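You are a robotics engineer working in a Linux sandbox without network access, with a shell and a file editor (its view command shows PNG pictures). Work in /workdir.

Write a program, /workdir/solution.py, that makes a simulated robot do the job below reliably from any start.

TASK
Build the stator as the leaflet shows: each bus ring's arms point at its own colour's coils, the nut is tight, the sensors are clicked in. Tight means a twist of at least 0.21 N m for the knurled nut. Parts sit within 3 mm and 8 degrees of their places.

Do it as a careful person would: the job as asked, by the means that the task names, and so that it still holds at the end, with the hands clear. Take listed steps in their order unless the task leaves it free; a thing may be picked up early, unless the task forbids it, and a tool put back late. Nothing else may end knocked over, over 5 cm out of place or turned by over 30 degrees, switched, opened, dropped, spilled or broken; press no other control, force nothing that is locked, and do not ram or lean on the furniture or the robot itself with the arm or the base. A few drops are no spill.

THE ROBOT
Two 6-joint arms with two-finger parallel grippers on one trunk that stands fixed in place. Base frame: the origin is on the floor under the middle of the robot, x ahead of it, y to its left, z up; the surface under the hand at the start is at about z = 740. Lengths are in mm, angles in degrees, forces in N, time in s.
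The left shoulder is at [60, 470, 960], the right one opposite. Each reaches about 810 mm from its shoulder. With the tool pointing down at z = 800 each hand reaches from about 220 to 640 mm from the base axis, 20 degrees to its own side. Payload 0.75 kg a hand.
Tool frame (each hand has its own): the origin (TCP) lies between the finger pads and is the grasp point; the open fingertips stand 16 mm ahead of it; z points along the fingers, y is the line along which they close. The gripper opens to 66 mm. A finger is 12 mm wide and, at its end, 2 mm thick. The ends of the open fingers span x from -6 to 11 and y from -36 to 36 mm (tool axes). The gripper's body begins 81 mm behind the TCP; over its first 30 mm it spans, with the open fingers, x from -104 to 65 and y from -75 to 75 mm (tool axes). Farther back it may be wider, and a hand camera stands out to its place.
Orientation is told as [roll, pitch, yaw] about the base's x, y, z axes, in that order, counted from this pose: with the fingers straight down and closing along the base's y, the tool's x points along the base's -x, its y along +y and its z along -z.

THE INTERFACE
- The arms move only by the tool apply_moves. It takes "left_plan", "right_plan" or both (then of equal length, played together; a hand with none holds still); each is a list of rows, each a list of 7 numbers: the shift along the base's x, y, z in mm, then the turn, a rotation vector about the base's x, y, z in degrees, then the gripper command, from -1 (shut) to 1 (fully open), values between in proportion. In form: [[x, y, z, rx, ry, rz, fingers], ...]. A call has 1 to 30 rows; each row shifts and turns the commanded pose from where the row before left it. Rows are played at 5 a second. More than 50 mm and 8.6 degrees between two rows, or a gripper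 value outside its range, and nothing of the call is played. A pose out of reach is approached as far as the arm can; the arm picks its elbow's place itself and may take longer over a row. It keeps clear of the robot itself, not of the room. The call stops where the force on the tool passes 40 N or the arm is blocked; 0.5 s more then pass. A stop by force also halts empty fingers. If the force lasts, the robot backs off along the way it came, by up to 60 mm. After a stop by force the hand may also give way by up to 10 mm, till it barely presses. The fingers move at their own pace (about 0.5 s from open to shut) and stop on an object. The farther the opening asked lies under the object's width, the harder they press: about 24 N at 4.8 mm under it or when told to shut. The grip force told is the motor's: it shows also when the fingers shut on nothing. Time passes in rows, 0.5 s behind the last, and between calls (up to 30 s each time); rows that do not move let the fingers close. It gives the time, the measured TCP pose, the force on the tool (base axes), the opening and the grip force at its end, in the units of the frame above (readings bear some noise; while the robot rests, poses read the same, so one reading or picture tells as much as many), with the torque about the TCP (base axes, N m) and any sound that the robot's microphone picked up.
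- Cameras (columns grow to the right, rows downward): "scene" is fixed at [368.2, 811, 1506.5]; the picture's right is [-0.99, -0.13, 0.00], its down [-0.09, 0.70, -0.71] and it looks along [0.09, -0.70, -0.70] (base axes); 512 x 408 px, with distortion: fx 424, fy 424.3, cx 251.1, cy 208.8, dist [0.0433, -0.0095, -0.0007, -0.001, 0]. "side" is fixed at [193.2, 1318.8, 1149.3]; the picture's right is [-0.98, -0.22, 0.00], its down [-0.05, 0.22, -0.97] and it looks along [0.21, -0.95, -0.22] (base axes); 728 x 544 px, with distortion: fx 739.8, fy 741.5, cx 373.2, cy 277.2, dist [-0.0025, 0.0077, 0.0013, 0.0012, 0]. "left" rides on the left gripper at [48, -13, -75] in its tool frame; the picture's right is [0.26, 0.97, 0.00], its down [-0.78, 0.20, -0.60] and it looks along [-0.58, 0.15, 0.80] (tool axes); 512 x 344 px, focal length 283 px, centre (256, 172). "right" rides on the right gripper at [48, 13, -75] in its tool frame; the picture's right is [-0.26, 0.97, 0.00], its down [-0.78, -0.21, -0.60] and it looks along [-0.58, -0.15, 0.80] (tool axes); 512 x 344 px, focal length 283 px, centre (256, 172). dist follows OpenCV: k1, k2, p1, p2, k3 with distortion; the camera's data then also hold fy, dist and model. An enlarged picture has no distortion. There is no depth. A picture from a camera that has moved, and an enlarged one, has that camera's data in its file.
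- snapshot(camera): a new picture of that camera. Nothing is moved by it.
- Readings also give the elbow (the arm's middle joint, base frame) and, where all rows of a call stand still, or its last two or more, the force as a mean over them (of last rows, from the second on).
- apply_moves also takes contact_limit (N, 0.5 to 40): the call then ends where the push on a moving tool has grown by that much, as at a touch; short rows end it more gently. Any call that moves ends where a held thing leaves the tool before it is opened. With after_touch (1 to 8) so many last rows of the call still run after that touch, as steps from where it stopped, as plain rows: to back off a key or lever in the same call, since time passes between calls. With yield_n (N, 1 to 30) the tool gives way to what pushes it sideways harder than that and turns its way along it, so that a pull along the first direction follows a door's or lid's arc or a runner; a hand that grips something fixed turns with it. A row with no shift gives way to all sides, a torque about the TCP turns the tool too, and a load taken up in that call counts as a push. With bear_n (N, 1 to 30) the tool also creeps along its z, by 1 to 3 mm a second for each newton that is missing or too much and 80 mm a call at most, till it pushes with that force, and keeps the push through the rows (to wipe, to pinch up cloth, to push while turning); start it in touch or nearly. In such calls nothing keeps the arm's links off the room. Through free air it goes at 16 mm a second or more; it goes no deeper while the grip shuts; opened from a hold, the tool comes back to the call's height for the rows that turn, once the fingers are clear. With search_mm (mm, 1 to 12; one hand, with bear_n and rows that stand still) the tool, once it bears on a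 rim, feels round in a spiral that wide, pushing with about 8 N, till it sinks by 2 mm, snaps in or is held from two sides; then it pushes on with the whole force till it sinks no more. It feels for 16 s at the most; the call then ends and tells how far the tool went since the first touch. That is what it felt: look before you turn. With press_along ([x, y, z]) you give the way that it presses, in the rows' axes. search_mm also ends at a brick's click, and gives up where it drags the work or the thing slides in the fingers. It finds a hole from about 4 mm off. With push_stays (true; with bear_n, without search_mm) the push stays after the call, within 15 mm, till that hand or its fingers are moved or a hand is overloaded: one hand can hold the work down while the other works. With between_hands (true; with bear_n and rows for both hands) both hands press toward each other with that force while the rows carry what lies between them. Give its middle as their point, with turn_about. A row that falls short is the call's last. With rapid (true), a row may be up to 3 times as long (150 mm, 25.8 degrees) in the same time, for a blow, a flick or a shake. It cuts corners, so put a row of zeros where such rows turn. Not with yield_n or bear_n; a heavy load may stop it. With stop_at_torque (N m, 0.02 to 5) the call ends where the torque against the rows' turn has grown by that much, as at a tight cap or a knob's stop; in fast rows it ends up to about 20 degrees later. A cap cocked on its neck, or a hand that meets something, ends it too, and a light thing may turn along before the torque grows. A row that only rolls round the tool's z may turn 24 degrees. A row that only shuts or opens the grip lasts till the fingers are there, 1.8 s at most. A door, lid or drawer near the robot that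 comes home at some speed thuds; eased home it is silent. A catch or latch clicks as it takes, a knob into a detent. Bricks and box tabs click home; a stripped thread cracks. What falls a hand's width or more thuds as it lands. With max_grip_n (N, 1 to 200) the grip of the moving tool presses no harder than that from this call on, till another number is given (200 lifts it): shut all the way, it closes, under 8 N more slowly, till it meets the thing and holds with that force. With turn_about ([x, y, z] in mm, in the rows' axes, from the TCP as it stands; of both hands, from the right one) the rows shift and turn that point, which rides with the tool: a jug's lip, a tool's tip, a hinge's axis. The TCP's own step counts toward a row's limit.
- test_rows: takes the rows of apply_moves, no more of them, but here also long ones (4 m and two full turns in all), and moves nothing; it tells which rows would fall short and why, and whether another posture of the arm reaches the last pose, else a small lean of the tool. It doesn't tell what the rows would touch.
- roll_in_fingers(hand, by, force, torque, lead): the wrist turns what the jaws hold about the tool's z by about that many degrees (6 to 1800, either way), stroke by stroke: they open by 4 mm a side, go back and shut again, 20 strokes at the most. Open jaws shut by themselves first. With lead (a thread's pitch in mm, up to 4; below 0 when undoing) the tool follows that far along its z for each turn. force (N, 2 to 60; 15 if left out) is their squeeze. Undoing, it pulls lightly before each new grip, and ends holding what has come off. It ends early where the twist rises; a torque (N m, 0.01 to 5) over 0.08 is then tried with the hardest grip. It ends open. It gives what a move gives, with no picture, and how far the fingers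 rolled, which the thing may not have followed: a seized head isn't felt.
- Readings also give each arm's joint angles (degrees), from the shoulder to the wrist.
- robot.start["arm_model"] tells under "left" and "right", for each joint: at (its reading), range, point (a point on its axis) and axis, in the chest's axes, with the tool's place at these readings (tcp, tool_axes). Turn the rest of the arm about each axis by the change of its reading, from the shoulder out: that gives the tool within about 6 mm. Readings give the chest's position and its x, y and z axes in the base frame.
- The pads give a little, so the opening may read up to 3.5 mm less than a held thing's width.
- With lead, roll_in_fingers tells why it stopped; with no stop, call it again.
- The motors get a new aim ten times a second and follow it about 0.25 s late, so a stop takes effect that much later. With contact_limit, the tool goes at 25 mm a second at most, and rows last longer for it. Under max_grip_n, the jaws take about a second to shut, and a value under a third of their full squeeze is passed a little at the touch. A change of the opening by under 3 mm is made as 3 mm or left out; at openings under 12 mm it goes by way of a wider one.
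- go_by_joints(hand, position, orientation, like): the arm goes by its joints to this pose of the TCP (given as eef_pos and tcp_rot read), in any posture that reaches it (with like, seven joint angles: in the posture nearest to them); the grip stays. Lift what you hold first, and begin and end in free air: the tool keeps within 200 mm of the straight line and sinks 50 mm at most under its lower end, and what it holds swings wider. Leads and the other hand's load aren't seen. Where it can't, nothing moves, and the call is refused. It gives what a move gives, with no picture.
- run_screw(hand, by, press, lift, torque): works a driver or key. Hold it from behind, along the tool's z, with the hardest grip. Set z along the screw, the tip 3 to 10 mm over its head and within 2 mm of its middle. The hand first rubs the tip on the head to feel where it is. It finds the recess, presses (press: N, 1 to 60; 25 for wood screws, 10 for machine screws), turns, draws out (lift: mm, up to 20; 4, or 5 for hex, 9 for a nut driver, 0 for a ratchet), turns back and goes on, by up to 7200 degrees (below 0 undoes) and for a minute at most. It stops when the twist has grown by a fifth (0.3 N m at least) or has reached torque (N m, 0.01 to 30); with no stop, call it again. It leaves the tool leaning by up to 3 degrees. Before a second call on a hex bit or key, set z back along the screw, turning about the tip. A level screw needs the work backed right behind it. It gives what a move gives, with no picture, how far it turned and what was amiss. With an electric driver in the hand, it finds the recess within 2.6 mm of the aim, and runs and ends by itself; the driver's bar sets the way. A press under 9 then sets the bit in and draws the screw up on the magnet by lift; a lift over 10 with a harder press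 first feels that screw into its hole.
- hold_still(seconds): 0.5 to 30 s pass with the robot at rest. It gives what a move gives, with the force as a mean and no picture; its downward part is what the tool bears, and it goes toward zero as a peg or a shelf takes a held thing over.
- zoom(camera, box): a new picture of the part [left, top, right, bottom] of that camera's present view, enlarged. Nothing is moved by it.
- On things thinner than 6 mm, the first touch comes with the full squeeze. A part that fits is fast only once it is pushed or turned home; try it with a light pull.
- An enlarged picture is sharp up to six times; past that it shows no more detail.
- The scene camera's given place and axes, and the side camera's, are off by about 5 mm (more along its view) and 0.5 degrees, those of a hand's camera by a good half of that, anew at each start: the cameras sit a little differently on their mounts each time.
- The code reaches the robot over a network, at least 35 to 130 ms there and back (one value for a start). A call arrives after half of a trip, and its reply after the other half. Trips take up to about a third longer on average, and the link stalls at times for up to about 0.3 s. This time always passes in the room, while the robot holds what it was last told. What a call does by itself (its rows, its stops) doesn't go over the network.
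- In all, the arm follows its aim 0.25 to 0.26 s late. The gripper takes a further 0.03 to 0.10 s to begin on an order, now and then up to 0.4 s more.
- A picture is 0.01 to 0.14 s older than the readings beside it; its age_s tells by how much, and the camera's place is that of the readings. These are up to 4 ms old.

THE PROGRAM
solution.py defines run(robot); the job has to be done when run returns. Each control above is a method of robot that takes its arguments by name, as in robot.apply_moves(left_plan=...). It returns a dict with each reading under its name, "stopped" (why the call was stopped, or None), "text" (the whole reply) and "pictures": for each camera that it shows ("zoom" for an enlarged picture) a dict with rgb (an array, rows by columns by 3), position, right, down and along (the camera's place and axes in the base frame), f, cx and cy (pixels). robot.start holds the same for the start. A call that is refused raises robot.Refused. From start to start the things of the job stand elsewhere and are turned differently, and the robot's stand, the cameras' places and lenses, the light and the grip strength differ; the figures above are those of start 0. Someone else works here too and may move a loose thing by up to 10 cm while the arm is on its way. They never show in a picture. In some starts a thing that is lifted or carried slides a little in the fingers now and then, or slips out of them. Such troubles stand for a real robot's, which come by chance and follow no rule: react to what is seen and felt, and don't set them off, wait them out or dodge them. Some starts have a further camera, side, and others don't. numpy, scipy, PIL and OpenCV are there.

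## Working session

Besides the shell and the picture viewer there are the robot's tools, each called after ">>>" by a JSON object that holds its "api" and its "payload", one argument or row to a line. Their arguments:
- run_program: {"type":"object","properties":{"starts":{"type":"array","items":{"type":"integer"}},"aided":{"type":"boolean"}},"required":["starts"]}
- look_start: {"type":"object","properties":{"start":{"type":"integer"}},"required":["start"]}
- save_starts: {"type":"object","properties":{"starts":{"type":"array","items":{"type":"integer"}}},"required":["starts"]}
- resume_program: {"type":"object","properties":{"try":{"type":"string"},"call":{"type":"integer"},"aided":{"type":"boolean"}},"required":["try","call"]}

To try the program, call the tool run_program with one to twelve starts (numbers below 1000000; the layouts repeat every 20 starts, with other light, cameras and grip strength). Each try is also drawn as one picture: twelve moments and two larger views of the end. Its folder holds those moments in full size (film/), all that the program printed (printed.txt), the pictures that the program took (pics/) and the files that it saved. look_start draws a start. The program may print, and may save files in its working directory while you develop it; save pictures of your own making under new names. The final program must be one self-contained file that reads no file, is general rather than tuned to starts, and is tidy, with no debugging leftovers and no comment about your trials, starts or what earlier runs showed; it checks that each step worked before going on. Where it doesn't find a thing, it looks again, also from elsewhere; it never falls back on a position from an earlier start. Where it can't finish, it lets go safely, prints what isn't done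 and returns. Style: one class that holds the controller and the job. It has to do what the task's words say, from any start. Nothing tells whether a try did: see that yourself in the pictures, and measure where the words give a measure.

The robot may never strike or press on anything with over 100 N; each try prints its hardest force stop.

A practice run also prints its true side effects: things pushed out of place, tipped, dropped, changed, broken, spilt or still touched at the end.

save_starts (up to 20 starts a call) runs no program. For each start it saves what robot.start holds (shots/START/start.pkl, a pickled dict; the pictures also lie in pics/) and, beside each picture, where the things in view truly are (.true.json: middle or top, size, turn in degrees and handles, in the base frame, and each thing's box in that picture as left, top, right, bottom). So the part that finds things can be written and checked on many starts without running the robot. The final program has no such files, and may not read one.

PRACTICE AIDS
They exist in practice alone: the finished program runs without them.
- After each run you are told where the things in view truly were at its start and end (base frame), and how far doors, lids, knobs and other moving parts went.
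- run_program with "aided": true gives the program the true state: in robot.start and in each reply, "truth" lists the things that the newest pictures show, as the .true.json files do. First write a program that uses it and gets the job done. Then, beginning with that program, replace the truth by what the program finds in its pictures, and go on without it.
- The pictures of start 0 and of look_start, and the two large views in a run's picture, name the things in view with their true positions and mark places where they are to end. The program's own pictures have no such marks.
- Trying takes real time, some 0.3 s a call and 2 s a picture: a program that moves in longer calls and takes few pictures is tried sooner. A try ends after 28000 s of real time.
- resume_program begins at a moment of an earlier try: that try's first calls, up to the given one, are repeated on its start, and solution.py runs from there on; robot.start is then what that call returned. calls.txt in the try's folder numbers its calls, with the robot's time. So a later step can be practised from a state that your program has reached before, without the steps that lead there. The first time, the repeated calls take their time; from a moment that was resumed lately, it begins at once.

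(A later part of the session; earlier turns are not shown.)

```bash
cd /workdir; cat dev/cls_see.py
```

```text
from plan import *  # dev


class StatorBuilder:
    """Drives both arms, keeps track of what lies where, and builds the stator."""

    def __init__(self, robot):
        self.robot = robot
        start = robot.start
        self.arms = {hand: arm_geometry(start["arm_model"][hand], start["chest position"]) for hand in HANDS}
        self.sounds = ""
        self.take(start)
        self.command = dict(self.read)
        self.aim = dict(self.joints)
        self.opening = {hand: 66.0 for hand in HANDS}
        self.lead = {hand: np.zeros((2, 6)) for hand in HANDS}
        views = {hand: make_view(start["pictures"][hand]) for hand in HANDS}
        self.lenses = {hand: {key: views[hand][key] for key in ("f", "centre", "free")} for hand in HANDS}
        self.told = {hand: inv(self.read[hand]) @ views[hand]["pose"] for hand in HANDS}
        self.mounts = {hand: inv(TIP) @ self.told[hand] for hand in HANDS}
        self.mats = {hand: np.array([125.0, 137.0, 126.0]) for hand in HANDS}
        self.last_sighted = dict(self.joints)
        self.spans = {hand: np.arange(24) + 24 * k for k, hand in enumerate(HANDS)}
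        self.state = np.zeros(48)
        self.covariance = np.diag(np.tile(np.r_[ERROR_SPREAD, SLACK_SPREAD], 2) ** 2)
        self.things, self.refuted, self.stator, self.held = [], [], None, None
        self.mat_votes, self.pale_votes = np.zeros(MAP_SIZE), np.zeros(MAP_SIZE)
        self.bench, self.backdrop = np.zeros(MAP_SIZE, bool), np.zeros(MAP_SIZE, np.float32)
        self.parked = {hand: True for hand in HANDS}
        self.chance = np.random.default_rng(0)

    def take(self, reply):
        self.reply = reply
        self.sounds += reply.get("heard") or ""
        turns = {hand: Rotation.from_euler("xyz", reply[hand + "_tcp_rot"], degrees=True) for hand in HANDS}
        self.read = {hand: pose(reply[hand + "_eef_pos"], turns[hand].as_matrix() @ DOWN) for hand in HANDS}
        self.joints = {hand: inverse(self.arms[hand], self.read[hand]) for hand in HANDS}

    # ---- Where the hands and the things truly are: one filter for the arms' errors and the things' places.

    def corrections(self, hand, errors=None):
        errors = self.state[self.spans[hand]] if errors is None else errors
        shoulder = self.arms[hand][0]
        return (pose(shoulder + errors[6:9], errors[9:12]) @ pose(-shoulder), errors[:6] + errors[18:],
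                TIP @ pose(errors[12:15], errors[15:18]))

    def tip(self, hand, joints=None, errors=None):
        """The pose of the middle between the fingertips."""
        base, offsets, tool = self.corrections(hand, errors)
        return base @ forward(self.arms[hand], (self.joints[hand] if joints is None else joints) + offsets) @ tool

    def joints_for(self, hand, tip):
        base, offsets, tool = self.corrections(hand)
        return inverse(self.arms[hand], inv(base) @ tip @ inv(tool)) - offsets

    def camera(self, view, errors=None):
        return self.tip(view["hand"], view["joints"], errors) @ self.mounts[view["hand"]]

    def place_of(self, thing):
        if thing is self.held:
            return self.tip(thing.hand) @ thing.grip
        if thing.seat is not None:
            return self.place_of(self.stator) @ thing.seat
        x, y, yaw = self.state[thing.span]
        return flat(x, y, TABLE, yaw) @ thing.rest

    def middle_of(self, thing):
        return carry(self.place_of(thing), MIDDLES[thing.kind])

    def add_thing(self, kind, colour, place, rest):
        thing = SimpleNamespace(number=len(self.state), kind=kind, colour=colour, seat=None, goal=None, match=0.0,
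                                doubtful=False, failures=0.0, drives=0, span=len(self.state) + np.arange(3))
        self.state, self.covariance = np.pad(self.state, (0, 3)), np.pad(self.covariance, (0, 3))
        self.things.append(thing)
        self.set_place(thing, place, rest)
        return thing

    def set_place(self, thing, place, rest, spread=8.0):
        """Enters where a thing lies. Without a rest, it has tumbled and may lean anyhow."""
        thing.tumbled = rest is None
        thing.rest = pose(-np.r_[place[:2, 3], TABLE]) @ place if thing.tumbled else rest
        ground = place @ inv(thing.rest)
        self.state[thing.span] = [*ground[:2, 3], yaw_of(ground)]
        self.covariance[thing.span] = self.covariance[:, thing.span] = 0
        self.covariance[thing.span, thing.span] = spread ** 2

    def expect(self, view, thing):
        """A thing's pose in a view, its covariance, and how that pose goes with the filter's state."""
        span, place = self.spans[view["hand"]], self.place_of(thing)
        frame = inv(self.camera(view)) @ place
        rates = np.zeros((6, len(self.state)))
        for index, nudge in zip(span[:18], np.eye(24)):
            rates[:, index] = offset(frame, inv(self.camera(view, self.state[span] + 0.1 * nudge)) @ place) / 0.1
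        rates[:, span[18:]] = rates[:, span[:6]]
        ground = place @ inv(thing.rest)
        for index, nudge in zip(thing.span, (pose((0.1, 0, 0)) @ ground, pose((0, 0.1, 0)) @ ground,
                                             ground @ flat(0, 0, 0, 0.1))):
            rates[:, index] = offset(place, nudge @ thing.rest) / 0.1
        own = SHAPE_SPREAD * (1 if thing is self.stator else [1.5, 1.5, 2, 5, 5, 5]) + 4 * thing.tumbled
        return frame, rates @ self.covariance @ rates.T + np.diag(own ** 2), rates

    def shape_of(self, thing):
        parts = [moved(part.seat, SHAPES[part.kind]) for part in self.things if part.seat is not None]
        return join(SHAPES["stator"], *parts) if thing.kind == "stator" else SHAPES[thing.kind]

    def sight(self, view, thing):
        """Fits a known thing in a view and learns from it. Gives how well it matched, 0 if not at all."""
        frame, spread, rates = self.expect(view, thing)
        shape = self.shape_of(thing)
        doubt = np.sqrt(np.trace(spread[:3, :3])) * view["f"] / max(np.linalg.norm(frame[:3, 3]), 50)
        guess = slide_search(view, shape, frame, 4 + 2.5 * doubt)[1]
        fit = fit_edges(view, shape, guess, 4 * spread, anchor=frame)
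        change, weight = offset(frame, fit["pose"]), np.linalg.inv(spread)
        self.note("sight", view, thing, fit, change, change @ weight @ change)  # log
        if fit["match"] < GOOD_MATCH[thing.kind] or fit["count"] < 25 or change @ weight @ change > 60:
            return 0.0
        gain = self.covariance @ rates.T @ weight
        self.state = self.state + gain @ change
        self.covariance = self.covariance - gain @ (spread - np.linalg.inv(fit["info"] / 4 + weight)) @ gain.T
        if thing.tumbled:
            self.set_place(thing, self.camera(view) @ fit["pose"], None, 2.0)
        view["seen"].append(thing)
        thing.match = fit["match"]
        return fit["match"]

    # ---- Looking

    def picture(self, hand):
        view = make_view(self.robot.snapshot(camera=hand)["pictures"][hand])
        self.joints[hand] = inverse(self.arms[hand], view["pose"] @ inv(self.told[hand]))
        view.update(hand=hand, joints=self.joints[hand], opening=self.reply[hand + "_opening"], seen=[])
        return view

    def prepare(self, view):
        """Masks the fingers, sorts the colours, and lets the filter forget the slack of the last posture."""
        hand = view["hand"]
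        for hull in finger_hulls(view["opening"]):
            view["free"][silhouette(view, carry(inv(self.mounts[hand]), hull), 4)] = 0
        pixels = np.argwhere(view["free"][::4, ::4])[:, ::-1] * 4.0
        ground = on_level(view, self.camera(view), pixels, TABLE)
        bare = (np.abs(ground[:, 0] - 465) < 175) & (np.abs(ground[:, 1] - 100) < 450)
        if self.stator:
            bare &= np.linalg.norm(ground - self.place_of(self.stator)[:3, 3], axis=1) > 150
        if bare.sum() > 300:
            self.mats[hand] = np.median(lookup(view["image"], pixels[bare]), 0)
        view["paint"] = paint(view, self.mats[hand])
        slack = self.spans[hand][18:]
        kept = np.exp(-np.abs(view["joints"] - self.last_sighted[hand]).max() / 12)
        self.state[slack] *= kept
        self.covariance[slack] *= kept
        self.covariance[:, slack] *= kept
        self.covariance[slack, slack] += (1 - kept ** 2) * SLACK_SPREAD ** 2
        self.last_sighted[hand] = view["joints"]
        return view

    def calibrate_mount(self, hand, views):
        """Finds the camera's true place from where it sees the hand's own fingertips."""
        guess, shifts = inv(self.mounts[hand]), []
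        for view in views:
            outline = finger_outline(view["opening"])
            fit = fit_edges(view, outline, slide_search(view, outline, guess, 25)[1],
                            [5, 5, 5, 0.02, 0.02, 0.02], anchor=guess)
            shifts.append((fit["match"], offset(fit["pose"], guess)[:3]))
            del view["layers"]
        best = sorted(shifts, key=lambda shift: -shift[0])[:3]
        self.note("mount", hand, shifts)  # log
        self.mounts[hand] = pose(np.median([shift for _, shift in best], 0)) @ self.mounts[hand]

    def best_pose(self, view, kind, spot, rests):
        """Tries these ways for a part to rest on the bench near a spot. Gives score, colour, place and rest."""
        camera, shape, results = self.camera(view), SHAPES[kind], []
        pixel, height = project(view, carry(inv(camera), spot)), 1 + self.doubt(view["hand"])
        reach = (30 if kind == "holder" else 14) * view["f"] / np.linalg.norm(spot - camera[:3, 3])
        for rest in rests:
            x, y, _ = on_level(view, camera, pixel, TABLE + 0.7 * carry(rest, CORES[kind])[:, 2].max())
            tries = [slide_search(view, shape, inv(camera) @ flat(x, y, TABLE, yaw) @ rest, reach)
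                     for yaw in range(0, PERIODS[kind] if rest[2, 2] > 0.9 else 360, 15)]
            turn = np.kron(np.eye(2), rest[:3, :3])
            spread = turn.T @ np.diag(np.square([6, 6, height, 0.7, 0.7, 10])) @ turn
            for _, frame in sorted(tries, key=lambda one: -one[0])[:3]:
                fit = fit_edges(view, shape, inv(camera) @ self.rested(camera @ frame, rest, camera[:3, 3]), spread, SHARP)
                results.append((*likeness(view, kind, fit, True), self.rested(camera @ fit["pose"], rest, camera[:3, 3]), rest))
        return max(results, key=lambda result: result[0])

    def tumbled_pose(self, view, kind, spot):
        """Like best_pose, for a part that may have fallen anyhow, also onto other things."""
        camera, shape, results = self.camera(view), SHAPES[kind], []
        pixel, half = project(view, carry(inv(camera), spot)), 4 + MIDDLES[kind].max() / 2
        ray = np.array([on_level(view, camera, pixel, TABLE + level) for level in np.arange(90 + half, half - 1, -3)])
        itself = [thing for thing in self.loose() if np.linalg.norm(self.middle_of(thing) - ray, axis=1).min() < 20]
        support = grown(self.heights(*itself), 6)
        under = support[cells(ray)] + TABLE + half + 0.1 >= ray[:, 2]
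        middle = ray[np.argmax(under & (ray[:, 2] < camera[2, 3] - 30))]
        reach, sight = 18 * view["f"] / np.linalg.norm(middle - camera[:3, 3]), middle - camera[:3, 3]
        tries = [slide_search(view, shape, inv(camera) @ flat(*middle, yaw) @ lean, reach)
                 for lean in LEANS[kind] for yaw in range(0, 360, 18)]
        for _, frame in sorted(tries, key=lambda one: -one[0])[:30]:
            for _ in range(2):
                fit = fit_edges(view, shape, frame, [5, 5, 5, 10, 10, 10], SHARP)
                frame = fit["pose"]
            (score, colour), place = likeness(view, kind, fit, False), camera @ frame
            sunk = max(TABLE - carry(place, CORNERS[kind])[:, 2].min(), 0)
            rise = sunk - max(clearance(support, place[None], CORNERS[kind])[0], 0)
            results.append((score - ODD_PENALTY - abs(rise) / 100, colour, pose(sight * rise / sight[2]) @ place, None))
        return max(results, key=lambda result: result[0])

    def doubt(self, hand):
        """How far the height of a hand may be off."""
        span, joints = self.spans[hand], self.last_sighted[hand]
        rates = [self.tip(hand, joints, self.state[span] + nudge)[2, 3] for nudge in np.eye(24)]
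        rates = np.array(rates) - self.tip(hand, joints)[2, 3]
        return float(np.sqrt(rates @ self.covariance[np.ix_(span, span)] @ rates))

    @staticmethod
    def rested(place, rest, eye):
        """The pose on the bench that looks from the eye like this one."""
        ground = place @ inv(rest)
        sight = ground[:3, 3] - eye
        x, y, _ = eye + sight * (TABLE - eye[2]) / sight[2]
        return flat(x, y, TABLE, yaw_of(ground)) @ rest

    def find_stator(self, view):
        camera, shape, best = self.camera(view), SHAPES["stator"], {"match": 0.0}
        for x, y in disc_centres(view, camera, 91, TABLE + 10):
            tries = [slide_search(view, shape, inv(camera) @ flat(x, y, TABLE, yaw), 12) for yaw in range(0, 30, 5)]
            frame = max(tries, key=lambda one: one[0])[1]
            fit = fit_edges(view, shape, frame, [8, 8, 8, 2, 2, 5], widths=(5, 4, 3, 2, 1.4, 1, 0.7))
            if fit["count"] > 250 and fit["match"] > best["match"]:
                best = fit
        if best["match"] < 0.4:
            return
        tab = np.array([[x, y, 12.8] for x in (97, 123) for y in (-52, -20, 20, 52)])
        frames = [best["pose"] @ flat(0, 0, 0, 30 * k) for k in range(12)]
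        pixels = np.array([project(view, carry(frame, tab)) for frame in frames])
        colours = lookup(view["paint"].astype(np.float32), pixels.round())
        votes = np.where(is_free(view, pixels), 1.0 * (colours == PAINTS.index("pale"))
                         - (colours == PAINTS.index("mat")), 0).sum(1)
        frame = frames[np.argmax(votes)]
        self.note("stator", view, best, votes)  # log
        if votes.max() >= 3 and votes.max() >= np.sort(votes)[-2] + 2:
            place = self.rested(camera @ frame, UPRIGHT, camera[:3, 3])
            if self.stator:
                self.set_place(self.stator, place, UPRIGHT)
            else:
                self.stator = self.add_thing("stator", None, place, UPRIGHT)
            self.sight(view, self.stator)

    def outline(self, view, thing, margin=3):
        return silhouette(view, carry(inv(self.camera(view)) @ self.place_of(thing), CORNERS[thing.kind]), margin)

    def check_grip(self, view):
        """Measures how the held part sits in the fingers, and hides it from further searches."""
        thing, to_camera = self.held, inv(self.mounts[view["hand"]])
        turn = np.kron(np.eye(2), thing.grip[:3, :3])
        spread, fits = turn.T @ np.diag(np.square([4, 1, 4, 2, 10, 5])) @ turn, []
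        for tilt in (0, -12, 12):
            frame = to_camera @ pose(turn=(0, tilt, 0)) @ thing.grip
            guess = slide_search(view, SHAPES[thing.kind], frame, 15)[1]
            fits.append(fit_edges(view, SHAPES[thing.kind], guess, spread, anchor=frame))
        fit = max(fits, key=lambda one: one["match"] - 0.05 * (one is not fits[0]))
        self.note("grip", view, thing, fit, offset(thing.grip, inv(to_camera) @ fit["pose"]))  # log
        if fit["match"] > GOOD_MATCH[thing.kind] - 0.1:
            thing.grip = inv(to_camera) @ fit["pose"]
            view["seen"].append(thing)
        view["free"][self.outline(view, thing, 4)] = 0
        view.pop("layers", None)

    def check_stator(self, view):
        if self.stator:
            frame = inv(self.camera(view)) @ self.place_of(self.stator)
            if len(edge_points(view, SHAPES["stator"], frame)[0]) > 80 and self.sight(view, self.stator):
                return
        self.find_stator(view)

    def check_pockets(self, view, holder):
        """Looks for the white dots of sensors that stand in the holder."""
        for along in (-36, 0, 36):
            place = self.place_of(holder) @ flat(along, 0, 0, 90) @ POCKET
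            if any(np.linalg.norm((self.place_of(thing) - place)[:2, 3]) < 12 for thing in self.loose()):
                continue
            frame = inv(self.camera(view)) @ place
            shown, inside, _, _ = appearance(view, "sensor", frame)
            dot = silhouette(view, carry(frame, np.c_[ngon(4, 8), np.full(8, 33.9)]))
            if shown > 0.7:  # log
                self.note("pocket", view, along, inside["dark"], paint_shares(view, dot))  # log
            if shown > 0.7 and inside["dark"] > 0.6 and 0.12 < paint_shares(view, dot)["pale"] < 0.7:
                self.sight(view, self.add_thing("sensor", None, place, POCKET))

    def take_stock(self, view):
        """Checks the things that a view should show, and adds those that it shows besides."""
        camera = self.camera(view)
        known, unmatched = np.zeros(view["free"].shape, bool), []
        for thing in self.things:
            if thing is self.stator or thing.seat is not None:
                known |= self.outline(view, thing)
        for thing in [thing for thing in self.things if thing.seat is None and thing not in (self.stator, self.held)]:
            shown, inside, _, _ = appearance(view, thing.kind, inv(camera) @ self.place_of(thing))
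            match = self.sight(view, thing) if shown > 0.5 else None
            if match == 0 and shown > 0.7 and inside["mat"] > 0.6:
                self.things.remove(thing)
            elif match == 0:
                unmatched.append(thing)
            elif match and match < SURE_MATCH and shown > 0.7 and thing.kind == "coil":
                self.discover(view, ["coil"], self.place_of(thing)[:3, 3] + [0, 0, 15], match)
            if match and thing.kind == "holder":
                self.check_pockets(view, thing)
            if shown > 0 and match != 0:
                known |= self.outline(view, thing)
        for colour in ("red", "yellow", "blue", "pale", "dark"):
            for spot, area in patches(view, camera, colour, known):
                kinds = [kind for kind, (colours, low, high) in LOOKS.items() if colour in colours and low < area < high]
                if kinds:
                    self.discover(view, kinds, spot)
        for holder, sensor in product([thing for thing in self.things if thing.kind == "holder"], self.loose("sensor")):
            x, y, _ = np.abs((inv(self.place_of(holder)) @ self.place_of(sensor))[:3, 3])
            astray = sensor is not self.held and sensor.rest is not POCKET and not sensor.tumbled
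            if x < 50 and y < 17 and astray and sensor in self.things:
                self.things.remove(sensor)
        for thing in unmatched:
            if thing in self.things and self.surplus(thing.kind, thing.colour) > 0:
                self.things.remove(thing)
        view["known"] = known

    def discover(self, view, kinds, spot, rival=0.0, fallen=False):
        """Enters the part that lies at a spot, in place of any that was thought to lie there."""
        found = [(kind, *self.best_pose(view, kind, spot, (RESTS if fallen else USUAL_RESTS)[kind])) for kind in kinds]
        if fallen and found[0][1] < SURE_MATCH - ODD_PENALTY:
            found.append((kinds[0], *self.tumbled_pose(view, kinds[0], spot)))
        kind, score, colour, place, rest = max(found, key=lambda one: one[1])
        self.note("discover", view, spot, found)  # log
        colour = colour if kind in ("coil", "ring") else None
        near = [thing for thing in self.things if thing not in (self.stator, self.held)
                and np.linalg.norm(self.middle_of(thing) - carry(place, MIDDLES[kind])) < 18
                and (rest is not None or (thing.kind, thing.colour) == (kind, colour))]
        doubtful = fallen and score < SURE_MATCH and np.linalg.norm((place - self.camera(view))[:3, 3]) > 220
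        taken = any(thing.seat is not None or (thing.kind != kind and thing in view["seen"]) for thing in near)
        if taken or score < max(0.3 if doubtful else 0.42, rival + 0.03):
            return
        self.things = [thing for thing in self.things if thing not in near]
        thing = self.add_thing(kind, colour, place, rest)
        thing.doubtful = doubtful
        if self.sight(view, thing) and kind == "holder":
            self.check_pockets(view, thing)

    def hunt(self, view):
        """Looks for the missing parts by their colours, however and on whatever they lie."""
        camera = self.camera(view)
        for kind, colour in self.missing():
            for shade in [colour] if colour else LOOKS.get(kind, [()])[0]:
                known = np.zeros(view["free"].shape, bool)
                for thing in self.things:
                    if thing is self.stator:
                        for piece in STATOR_PIECES.get(shade, []):
                            known |= silhouette(view, carry(inv(camera) @ self.place_of(thing), piece), 2)
                    elif shade in ([thing.colour] if thing.colour else LOOKS[thing.kind][0]):
                        known |= self.outline(view, thing, 2)
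                spots = [spot for spot, area in patches(view, camera, shade, known)
                         if 0.6 * LOOKS[kind][1] < area < 1.3 * LOOKS[kind][2] and self.backdrop[cells(spot)] < 40
                         and sum(np.linalg.norm(spot[:2] - other) < 25 for other in self.refuted) < 3]
                for spot in spots[:3]:
                    if (kind, colour) in self.missing():
                        self.discover(view, [kind], spot, fallen=True)

    def chart(self, view):
        """Maps the bench mat and the leaflet or wall that rises behind it. What seemed a part off the mat is none."""
        view["free"][view["known"]] = 0
        for votes, colour in ((self.mat_votes, "mat"), (self.pale_votes, "pale")):
            share, shown = from_above(view, self.camera(view), np.float32(view["paint"] == PAINTS.index(colour)), TABLE)
            votes += share * shown
        mat = (self.mat_votes > 0.7).astype(np.uint8)
        tall = cv2.morphologyEx(np.uint8(self.pale_votes > 3 * self.mat_votes + 0.5), cv2.MORPH_CLOSE, np.ones((9, 9)))
        tall = cv2.morphologyEx(tall, cv2.MORPH_OPEN, np.ones((20, 40)))
        behind = np.maximum.accumulate((tall > 0) & (np.cumsum(mat, 0) > 60), 0)
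        self.backdrop = np.minimum(2.2 * CELL * np.cumsum(behind, 0), 300).astype(np.float32)
        mat = cv2.morphologyEx(mat, cv2.MORPH_OPEN, np.ones((5, 5)))
        astray = np.pad((grown(mat, 40) == 0)[1:-1, 1:-1], 1, constant_values=True) | (self.backdrop > 40)
        if self.stator:
            astray &= np.linalg.norm(MAP_POINTS - self.place_of(self.stator)[:2, 3], axis=2) > 135
        for thing in self.loose():
            if thing is not self.held and thing.match < SURE_MATCH and astray[cells(self.middle_of(thing))]:
                self.things.remove(thing)
        mat[(self.heights() > 0) & (PLATFORM == 0)] = 1
        self.bench = (cv2.morphologyEx(mat, cv2.MORPH_CLOSE, np.ones((40, 40))) > 0) & ~behind

    def study(self, view, hunt=False):
        self.prepare(view)
        if self.held:
            self.check_grip(view)
        self.check_stator(view)
        if hunt:
            self.hunt(view)
        self.take_stock(view)
        self.note("view", view)  # log
        return view

    def look(self, hand):
        return self.study(self.picture(hand))

    def outlooks(self, hand):
        """Poses for looking over the bench, each with the ground that it shows."""
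        view = dict(self.lenses[hand], free=self.lenses[hand]["free"].copy())
        for hull in finger_hulls(66):
            view["free"][silhouette(view, carry(inv(self.mounts[hand]), hull), 4)] = 0
        view["free"] = cv2.erode(view["free"], np.ones((35, 35)), borderValue=0)
        ground = np.dstack([MAP_POINTS, np.full(MAP_SIZE, TABLE)])[::10, ::10]
        side = 1 if hand == "right" else -1
        for heading, out, turn, pitch in product(range(-30, 76, 15), (260, 340, 420, 490), (-45, 0, 45), (-18, 0)):
            x, y, _ = self.arms[hand][0] + rot((0, 0, side * heading)) @ (out, 0, 0)
            tip = tool_pose((x, y, TABLE + 200), side * heading + turn, pitch)
            if x > 200 and np.isfinite(self.strain(hand, tip)):
                seen = carry(inv(tip @ self.mounts[hand]), ground)
                yield hand, tip, is_free(view, project(view, seen)) & (seen[..., 2] > 0) & (np.linalg.norm(seen, axis=2) < 460)

    def scan(self, wanted, hands=HANDS):
        """Takes the picture that shows most of the wanted ground, and strikes that ground off."""
        hand, tip, shown = max((outlook for hand in hands for outlook in self.outlooks(hand)),
                               key=lambda outlook: wanted[outlook[2]].sum() * (0.85 if self.parked[outlook[0]] else 1))
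        wanted[shown] *= 0.08
        self.opening[hand] = 66.0
        self.travel(hand, tip, 30.0)
        return self.picture(hand)

    def ground_near(self, middle, spread):
        within = (self.ranges(SPOTS).min(0) < 740) & (SPOTS[..., 0] > BENCH_EDGE)
        return np.exp(-0.5 * ((SPOTS - middle) ** 2).sum(2) / spread ** 2) * within

    def ranges(self, spots):
        """How far these spots lie from each shoulder."""
        return np.array([np.linalg.norm(spots - self.arms[hand][0][:2], axis=-1) for hand in HANDS])

    def surplus(self, kind, colour):
        """How many more things of a kind are known than the job takes."""
        return sum((thing.kind, thing.colour) == (kind, colour) for thing in self.things) - NEEDED.get((kind, colour), 1)

    def missing(self):
        return [sort for sort in NEEDED if self.surplus(*sort) < 0]

    def survey(self):
        """Looks over the whole bench with both hands' cameras."""
        for hand in HANDS:
            self.go_to(hand, inverse(self.arms[hand], tool_pose(PARK[hand], 0)))
        wanted = self.ground_near((470, 80), 330)
        views = [self.scan(wanted, [hand]) for hand in HANDS for _ in range(4)]
        for hand in HANDS:
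            self.calibrate_mount(hand, [view for view in views if view["hand"] == hand])
        for view in sorted(views, key=lambda view: -len(disc_centres(view, self.camera(view), 91, TABLE + 10))):
            self.chart(self.study(view))
        for _ in range(8):
            if not self.missing():
                break
            self.chart(self.study(self.scan(wanted), hunt=True))

    def inspect(self, thing):
        """Looks at a part anew from close by, each time from another side."""
        middle, points = self.middle_of(thing), np.vstack([BODY, finger_points(66)])
        tips = np.array([tool_pose(middle, yaw, pitch) @ pose((0, 0, -60))
                         for yaw in range(0, 360, 30) for pitch in range(-30, 46, 15)])
        costs = np.array([self.strain(hand, tips) for hand in HANDS]) + self.chance.random((2, len(tips))) + tips[:, 2, 2]
        costs[:, clearance(grown(self.heights(), 14), tips, points) < 12] = np.inf
        side, best = np.unravel_index(np.argmin(costs), costs.shape)
        self.things.remove(thing)
        self.refuted.append(middle[:2])
        if np.isfinite(costs.min()):
            self.opening[HANDS[side]] = 66.0
            self.travel(HANDS[side], tips[best], 25.0)
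            self.discover(self.look(HANDS[side]), [thing.kind], middle, fallen=True)

    def search(self, middle):
        """Looks round a place, and farther and farther from it, until nothing is missing."""
        wanted = self.ground_near(middle, 90) + 0.01 * self.ground_near(middle, 400)
        for _ in range(10):
            self.chart(self.study(self.scan(wanted), hunt=True))
            if not self.missing():
                break
```

```bash
cd /workdir; cat dev/cls_job.py
```

```text
    # ---- Handling parts

    def pick(self, hop):
        """Takes a part as planned. Tells whether it did; it doesn't where a close look changes the plan."""
        thing, hand, grasp = hop.thing, hop.hand, GRASPS[hop.thing.kind][hop.index]
        planned, thing.match = self.place_of(thing), 0.0
        self.opening[hand] = grasp.opening
        self.travel(hand, planned @ grasp.pose @ LOOK_BACK)
        view = self.look(hand)
        if thing in self.things and thing.match < GOOD_MATCH[thing.kind] + 0.12:
            self.discover(view, [thing.kind], self.middle_of(thing), thing.match, fallen=True)
        if thing not in self.things or not thing.match:
            self.refuted.append(planned[:2, 3])
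            self.look_again(thing, planned)
            return False
        change = offset(planned, self.place_of(thing))
        if np.linalg.norm(change[:3]) > 12 or np.linalg.norm(change[3:]) > 12:
            return False
        goal = self.place_of(thing) @ grasp.pose
        if np.linalg.norm(row_between(self.tip(hand), goal @ LOOK_BACK)[:3]) > 5:
            self.move(hand, goal @ pose((0, 0, -35)))
        thing.failures = thing.failures + 1.0 * (np.arange(len(GRASPS[thing.kind])) == hop.index)
        self.grip(hand, thing, hop.index)
        self.move(hand, raised(self.tip(hand), 25), step=20.0)
        return True

    def look_again(self, thing, place):
        """Forgets where a part was thought to lie, and seeks it."""
        if thing in self.things:
            self.things.remove(thing)
        if (thing.kind, thing.colour) in self.missing():
            self.search(place[:2, 3])

    def grip(self, hand, thing, index):
        """Brings the open fingers round a part and shuts them."""
        grasp = GRASPS[thing.kind][index]
        goal = self.place_of(thing) @ grasp.pose
        if np.abs(self.settle(hand, goal, 1.5, 5)[:3]).max() > 4.5:
            raise Trouble("the fingers did not get round the part")
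        self.relax(hand)
        width = self.fingers(hand, 0)
        self.note("shut", hand, thing, grasp.width, width, offset(goal, self.tip(hand)))  # log
        if not NARROWEST[thing.kind] < width < grasp.width + 3:
            raise Trouble("the grip missed")
        slide = offset(goal, self.tip(hand))[:3] * [1, 0, 1]
        thing.hand, thing.index, thing.grip, thing.failures = hand, index, inv(grasp.pose @ pose(slide)), 0.0
        self.held = thing

    def let_go(self, spare):
        """Opens the fingers by this much and gives the place of the part that they held."""
        thing, hand = self.held, self.held.hand
        self.relax(hand)
        place, self.held = self.place_of(thing), None
        self.fingers(hand, self.reply[hand + "_opening"] + spare)
        return place

    def setting_costs(self, places, drop):
        """How awkward it is to let go of the held part, as it really sits in the fingers, so far over these places."""
        grasp = SimpleNamespace(pose=inv(self.held.grip), opening=self.reply[self.held.hand + "_opening"] + 14, cost=0, slant=0.4)
        return self.grasp_costs([grasp], raised(places, drop), self.heights())[HANDS.index(self.held.hand), :, 0]

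    def put_down(self, place, drop=5):
        """Lowers the held part until the bench takes it, and lets go."""
        thing, hand = self.held, self.held.hand
        self.travel(hand, raised(place, 25) @ inv(thing.grip))
        seen = thing in self.look(hand)["seen"]
        if clearance(grown(self.heights(), 3), place[None], CORNERS[thing.kind])[0] < -2:
            raise Trouble("the place is taken")
        if not np.isfinite(self.setting_costs(place[None], drop)[0]):
            raise Trouble("the part has shifted in the fingers")
        self.settle(hand, raised(place, drop) @ inv(thing.grip), 3.0, 2)
        for depth in (1, 5):
            miss = self.move(hand, raised(place, -depth) @ inv(thing.grip), step=4.0, learn=0, force=(0, 0, -3))
            self.note("down", thing, depth, miss)  # log
            if miss[2] > -0.5:
                break
        if miss[2] - depth > drop + 4:
            raise Trouble("the part does not get down to the bench")
        thing.goal, rest = None, max(RESTS[thing.kind], key=lambda rest: rest[2, :3] @ place[2, :3])
        self.set_place(thing, self.let_go(14), rest, 3.0)
        self.move(hand, self.tip(hand) @ LOOK_BACK, step=20.0)
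        if not seen or miss[2] - depth > 5 or GRASPS[thing.kind][thing.index].rough:
            self.look_again(thing, place)

    def put_aside(self):
        """Puts the held part down on the nearest free place."""
        places, cramped = self.free_places(self.held, self.heights())
        for drop in (5, 12):
            costs = self.setting_costs(places, drop - 3) + cramped
            if np.isfinite(costs).any():
                return self.put_down(places[np.argmin(costs)], drop)
        raise Trouble("there is no room to put the part down")

    def over_seat(self, seat, height):
        """The fingertips' pose that holds the part over its seat, its foot at this height of the stator."""
        return self.place_of(self.stator) @ raised(seat, height - seat[2, 3]) @ inv(self.held.grip)

    def foot_height(self):
        return (inv(self.place_of(self.stator)) @ self.place_of(self.held))[2, 3]

    def press(self, seat, height, push, radius=0.0):
        """Pushes the held part down to a height, circling its seat's axis to shake it in. Gives its foot's height."""
        ways = [flat(x, y, 0, 3 * x * y / radius ** 2) for x, y in ngon(radius, 8)] if radius else []
        goals = [self.over_seat(seat @ way, height) for way in ways + [UPRIGHT]]
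        miss = self.move(self.held.hand, *goals, step=6.0, learn=0, force=(0, 0, -push))
        self.note("press", height, push, radius, self.foot_height() - height, miss, self.reply["left_ft_force"])  # log
        return self.foot_height()

    def engage(self, seat):
        """Brings the held part onto the tooth or post, or into the socket, that leads to its seat."""
        thing, hand, entry = self.held, self.held.hand, ENTRIES[self.held.kind]
        self.travel(hand, self.over_seat(seat, (STUD_TOP if thing.kind == "ring" else entry) + 14), 10.0)
        if thing.kind == "ring":
            self.look(hand)
            self.settle(hand, self.over_seat(seat, STUD_TOP + 5), 2.5, 2)
            self.move(hand, self.over_seat(seat, entry + 10), step=10.0, learn=4.0)
        for _ in range(4):
            seen = self.look(hand)["seen"]
            if thing not in seen or self.stator not in seen:
                raise Trouble("the part or the stator is not seen")
            miss = self.settle(hand, self.over_seat(seat, entry + 3.5), 1.0, 4)
            self.note("aligned", thing, miss)  # log
            if any(self.press(seat, entry - 3, 5, radius) < entry - 4.2 for radius in (0, 1.5, 2.5, 3.5)):
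                return
            self.move(hand, self.over_seat(seat, entry + 9), step=8.0, learn=0)
        raise Trouble(f"the {thing.kind} does not go on")

    def rise_over(self, view, thing, seat):
        """How far over its seat a view shows a part; None where it isn't there."""
        stator = inv(self.camera(view)) @ self.place_of(self.stator)
        blockers = moved(stator, self.shape_of(self.stator))[1][12:] if thing.kind in ("coil", "sensor") else ()
        fits = [fit_edges(view, SHAPES[thing.kind], stator @ raised(seat, rise), [0.5, 0.5, 3, 0.7, 0.7, 2], SHARP, blockers)
                for rise in np.arange(0, ENTRIES[thing.kind] - seat[2, 3] + 4, 3)]
        fit = max(fits, key=lambda one: one["match"] + 0.05 * (one is fits[0]))
        change, (_, inside, _, _) = offset(stator @ seat, fit["pose"]), appearance(view, thing.kind, fit["pose"])
        filled = sum(inside[colour] for colour in ([thing.colour] if thing.colour else LOOKS[thing.kind][0]))
        self.note("seated", view, thing, fit, change, filled)  # log
        if (fit["match"] > GOOD_MATCH[thing.kind] and filled > 0.35 * FILL[thing.kind]
                and np.hypot(*change[:2]) < 3 and np.abs(change[3:]).max() < 8):
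            return change[2]

    def twist(self, hand):
        return -float(self.read[hand][:3, 2] @ self.reply[hand + "_torque"])

    def turn_nut(self, hand, near_home):
        """Makes one stroke with the wrist, feeling for the twist near the end of the thread. Tells if it is tight."""
        if not near_home:
            self.roll(hand, STROKE, 8.5, stop_at_torque=0.25)
            return False
        twists, width = [0.0] * 3, self.reply[hand + "_opening"]
        for angle in np.arange(self.aim[hand][5] + 10, STROKE, 10):
            self.roll(hand, angle, 5.0)
            self.note("twist", self.joints[hand][5], round(self.twist(hand) * 100), self.reply[hand + "_opening"], self.foot_height())  # log
            if self.reply[hand + "_opening"] < width - 0.6:
                self.held.drives += 1
                return np.mean(twists[-3:]) > TIGHT - min(0.02 + 0.01 * self.held.drives, 0.06)
            twists.append(self.twist(hand))
            if np.mean(twists[-3:]) > TIGHT:
                return True
        return False

    def holds_fast(self, seat):
        """Tries the held part with a light pull."""
        low = self.press(seat, seat[2, 3], 0)
        return self.press(seat, low, -3) < low + 1.5

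    def drive_home(self, seat):
        """Takes the held part as far toward its seat as one grip does. Tells whether it is fast there."""
        kind, hand, floor = self.held.kind, self.held.hand, seat[2, 3]
        if kind == "nut":
            rise = self.foot_height() - floor
            for push, radius in ((4, 0), (5, 1.5), (7, 2.5)) if rise > THREAD - 0.7 else ():
                if self.press(seat, floor + THREAD, push, radius) < floor + THREAD + 2:
                    break
            return self.turn_nut(hand, rise < 2.8 or self.held.drives > 0)
        if kind == "sensor":
            self.sounds = ""
            for push in (3, 8, 13, 18, 22):
                self.press(seat, floor - 2, push)
                if "snap" in self.sounds:
                    return True
            self.held.drives += 1
            return self.held.drives > 1 and self.holds_fast(seat)
        for push, radius in ((4, 0), (5, 0), (7, 0), (8, 1.5), (12, 2)):
            if self.press(seat, max(floor, self.foot_height() - 11), push, radius) < floor + 1.5:
                break
        return True

    def push_home(self):
        """Drives the held part on, lets go of it and looks how far it has got."""
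        thing, hand, (_, option) = self.held, self.held.hand, self.held.goal
        try:
            thing.fast = self.drive_home(option)
        except Trouble as trouble:
            self.note("stopped", trouble)  # log
            thing.fast, thing.drives = False, thing.drives + 1
        rise = self.foot_height() - option[2, 3]
        self.let_go(12 if thing.kind == "nut" else 7)
        thing.seat = raised(option, rise)
        self.move(hand, raised(self.tip(hand), 35), step=20.0)
        if thing.kind == "nut" and not thing.fast:
            self.roll(hand, -STROKE, 23.0)
        self.review(thing)

    def review(self, thing):
        """Looks how far a part has got on its way to its seat."""
        seat, option = thing.goal
        self.things = [other for other in self.things if other is not thing]
        view = self.look("left")
        rise = self.rise_over(view, thing, option) if self.stator in view["seen"] else None
        if rise is None:
            self.discover(view, [thing.kind], carry(self.place_of(self.stator) @ option, MIDDLES[thing.kind]), fallen=True)
            raise Trouble(f"the {thing.kind} is not seen on its seat")
        self.things.append(thing)
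        thing.seat = raised(option, rise)
        if thing.fast and rise < (3.2 if thing.kind == "nut" else 2.4):
            thing.seat, thing.goal = seat, None

    def insert(self, seat, option):
        self.held.goal, self.held.drives = (seat, option), 0
        self.engage(option)
        self.push_home()

    def retake(self, thing):
        """Grips a part anew that is on its way to its seat, and drives it on."""
        hand, grasp = "left", GRASPS[thing.kind][thing.index]
        if thing.kind == "nut":
            thing.seat = thing.seat @ flat(0, 0, 0, yaw_of(inv(self.place_of(thing)) @ self.tip(hand) @ inv(grasp.pose)))
        self.opening[hand] = grasp.width + (11 if thing.kind == "nut" else 7)
        above = raised(self.place_of(thing) @ grasp.pose, 18)
        if np.linalg.norm(row_between(self.tip(hand), above)[:3]) > 30:
            self.travel(hand, raised(above, 20))
            self.look(hand)
        self.move(hand, above, step=20.0)
        self.grip(hand, thing, thing.index)
        thing.seat = None
        self.push_home()

    def slide_stator(self, angle, distance):
        """Draws the stator over the mat by a tooth, as far as swinging the hand upright takes it."""
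        hand, tooth, tilts = "left", flat(0, 0, 0, angle) @ pose((67, 0, 38)), np.arange(-4, 46, 0.25)
        grasps = np.array([[tooth @ pose(turn=(0, tilt, 0)) @ tool_pose((0, 0, -9), yaw) for tilt in tilts]
                           for yaw in (0, 180)])
        tips = self.place_of(self.stator) @ grasps
        costs = self.strain(hand, tips) + self.strain(hand, tips @ LOOK_BACK) - self.joints_for(hand, tips)[..., 2] / 15
        costs[clearance(grown(self.heights(), 14), tips.reshape(-1, 4, 4), BODY).reshape(2, -1) < 8] = np.inf
        if not np.isfinite(costs.min()):
            raise Trouble("the stator is out of reach")
        side, first = np.unravel_index(np.argmin(costs), costs.shape)
        self.opening[hand] = 32.0
        self.travel(hand, tips[side, first] @ LOOK_BACK)
        self.see_stator()
        start = self.place_of(self.stator)
        tips, way = start @ grasps[side, :first + 1], (start @ tooth)[:3, 0]
        self.settle(hand, tips[-1] @ pose((0, 0, -22)), 1.5, 3)
        miss = self.settle(hand, tips[-1], 2.0, 2)
        self.note("tooth", tilts[first], side, miss, self.joints[hand])  # log
        if np.linalg.norm(miss[:3]) > 5 or not 20 < self.fingers(hand, 0) < 29:
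            raise Trouble("the grip on the stator missed")
        goals = []
        for run in np.arange(15, distance + 22, 15):
            options = pose(run * way) @ tips
            elbows = np.abs(self.joints_for(hand, options)[:, 2] - self.joints[hand][2] + run / 20)
            best = np.argmin(np.where(np.isfinite(self.strain(hand, options)), elbows, np.inf))
            if elbows[best] > 2 and goals:
                break
            goals.append(options[best])
        try:
            miss = self.move(hand, *goals, step=6.0, learn=0, force=15 * way + [0, 0, 3])
            self.note("drag", len(goals), miss, self.reply["left_ft_force"], self.reply["left_opening"], self.joints[hand])  # log
        finally:
            self.relax(hand)
            shift = (self.tip(hand) @ pose((0, 0, -9)) - start @ tooth)[:3, 3]
            self.set_place(self.stator, pose(shift) @ start, UPRIGHT, 5.0)
            self.fingers(hand, 32)
            self.move(hand, self.tip(hand) @ LOOK_BACK, step=20.0)
        self.see_stator()

    def see_stator(self):
        if self.stator not in self.look("left")["seen"]:
            raise Trouble("the stator is not seen")

    # ---- The job

    def next_hop(self, kind, colour, seats):
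        """The next hop of a part toward one of these seats, or else of another that is in its way."""
        parts = self.loose(kind, colour)
        parts.sort(key=lambda part: np.linalg.norm((self.place_of(part) - self.place_of(self.stator))[:2, 3]))
        hop = cheapest(self.route(part, seats, direct=True) for part in parts)
        for part in parts:
            if hop.cost > (DETOUR if hop.seat else 3 * DETOUR):
                hop = cheapest([hop, self.route(part, seats)])
        if np.isfinite(hop.cost):
            return hop
        near = np.linalg.norm(MAP_POINTS - self.place_of(hop.thing)[:2, 3], axis=2) < 120
        needed = near | self.shared_ground(MAP_POINTS, 35)
        others = [thing for thing in self.loose() if thing not in parts and needed[cells(self.place_of(thing)[:2, 3])]]
        return cheapest([hop] + [self.route(thing, keep_out=needed) for thing in others])

    def clearing_hop(self, in_the_way, swept):
        """The next hop that clears the stator's way, if possible not onto the ground between the arms."""
        hop = cheapest(self.route(thing, keep_out=swept | self.shared_ground(MAP_POINTS, 35)) for thing in in_the_way)
        return hop if np.isfinite(hop.cost) else cheapest(self.route(thing, keep_out=swept) for thing in in_the_way)

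    def advance(self, kind, colour, seats):
        """Does the next thing that it takes to fill one of these seats."""
        if self.held:
            return self.put_aside()
        for thing in self.things:
            if thing.goal:
                return self.retake(thing)
        if not self.stator or not self.loose(kind, colour):
            self.search(self.tip(self.working_hand())[:2, 3])
            if not self.stator or not self.loose(kind, colour):
                raise Trouble(f"no {kind if self.stator else 'stator'} is found")
        for thing in self.loose(kind, colour):
            if thing.doubtful:
                return self.inspect(thing)
        begun = any(thing.seat is not None for thing in self.things)
        if self.overreach(np.zeros((1, 2)))[0] > (12 if begun else 0):
            pull, in_the_way, swept = self.stator_way()
            self.note("way", pull, in_the_way)  # log
            if not in_the_way:
                return self.slide_stator(*pull)
            hop = self.clearing_hop(in_the_way, swept)
        else:
            hop = self.next_hop(kind, colour, seats)
        self.note("hop", hop)  # log
        if not np.isfinite(hop.cost):
            self.inspect(hop.thing)
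            raise Trouble(f"there is no way to take the {hop.thing.kind}")
        if self.pick(hop):
            self.insert(*hop.seat) if hop.seat else self.put_down(hop.place)

    def working_hand(self):
        return HANDS[self.parked["left"]]

    def recover(self):
        """Backs the working hand off, and looks round it. A part lost right over its seat may have landed on it."""
        hand, lost = self.working_hand(), self.held if self.lost_hold() else None
        if lost:
            self.held = None
            self.things.remove(lost)
        if not self.held:
            self.fingers(hand, max(self.opening[hand], self.reply[hand + "_opening"] + 8))
        self.move(hand, raised(self.tip(hand), 45), step=20.0)
        if lost and lost.goal and np.linalg.norm((self.tip(hand) - self.place_of(self.stator) @ lost.goal[0])[:2, 3]) < 20:
            with suppress(Trouble):
                lost.fast = False
                return self.review(lost)
        if not self.held:
            self.search(self.tip(hand)[:2, 3])

    def open_seats(self, seats):
        return [seat for seat in seats if not any(thing.seat is seat for thing in self.things)]

    def fill_one(self, kind, colour, seats):
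        """Works until one of these seats is filled. Tells whether it got there."""
        troubles = 0
        for _ in range(30):
            try:
                self.advance(kind, colour, seats)
            except Trouble as trouble:
                self.note("trouble", trouble)  # log
                troubles += 1
                with suppress(Trouble):
                    self.recover()
            if len(self.open_seats(seats)) < len(seats):
                return True
            if troubles > 6:
                break
        return False

    def assemble(self):
        """Goes through the leaflet's steps, as far as they can be done."""
        self.survey()
        for kind, colour, seats in STEPS:
            while self.open_seats(seats):
                if not self.fill_one(kind, colour, self.open_seats(seats)):
                    return

    def withdraw(self):
        """Sets down whatever is still held, and takes both hands clear."""
        hand = self.working_hand()
        with suppress(Trouble):
            if self.held:
                self.put_aside()
        with suppress(Trouble):
            if self.held:
                below = clearance(self.heights(), self.place_of(self.held)[None], CORNERS[self.held.kind])[0]
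                self.move(hand, raised(self.tip(hand), 2 - below), step=8.0, learn=0)
        self.held = None
        for hand in (hand, HANDS[hand == "left"]):
            with suppress(Trouble):
                self.fingers(hand, self.reply[hand + "_opening"] + 8)
                self.park(hand)

    def build(self):
        with suppress(Trouble):
            self.assemble()
        self.withdraw()
        undone = [f"{len(self.open_seats(seats))} x {colour or ''} {kind}".replace("  ", " ")
                  for kind, colour, seats in STEPS if self.open_seats(seats)]
        print("Not fitted: " + ", ".join(undone) if undone else "The stator is built.")
```

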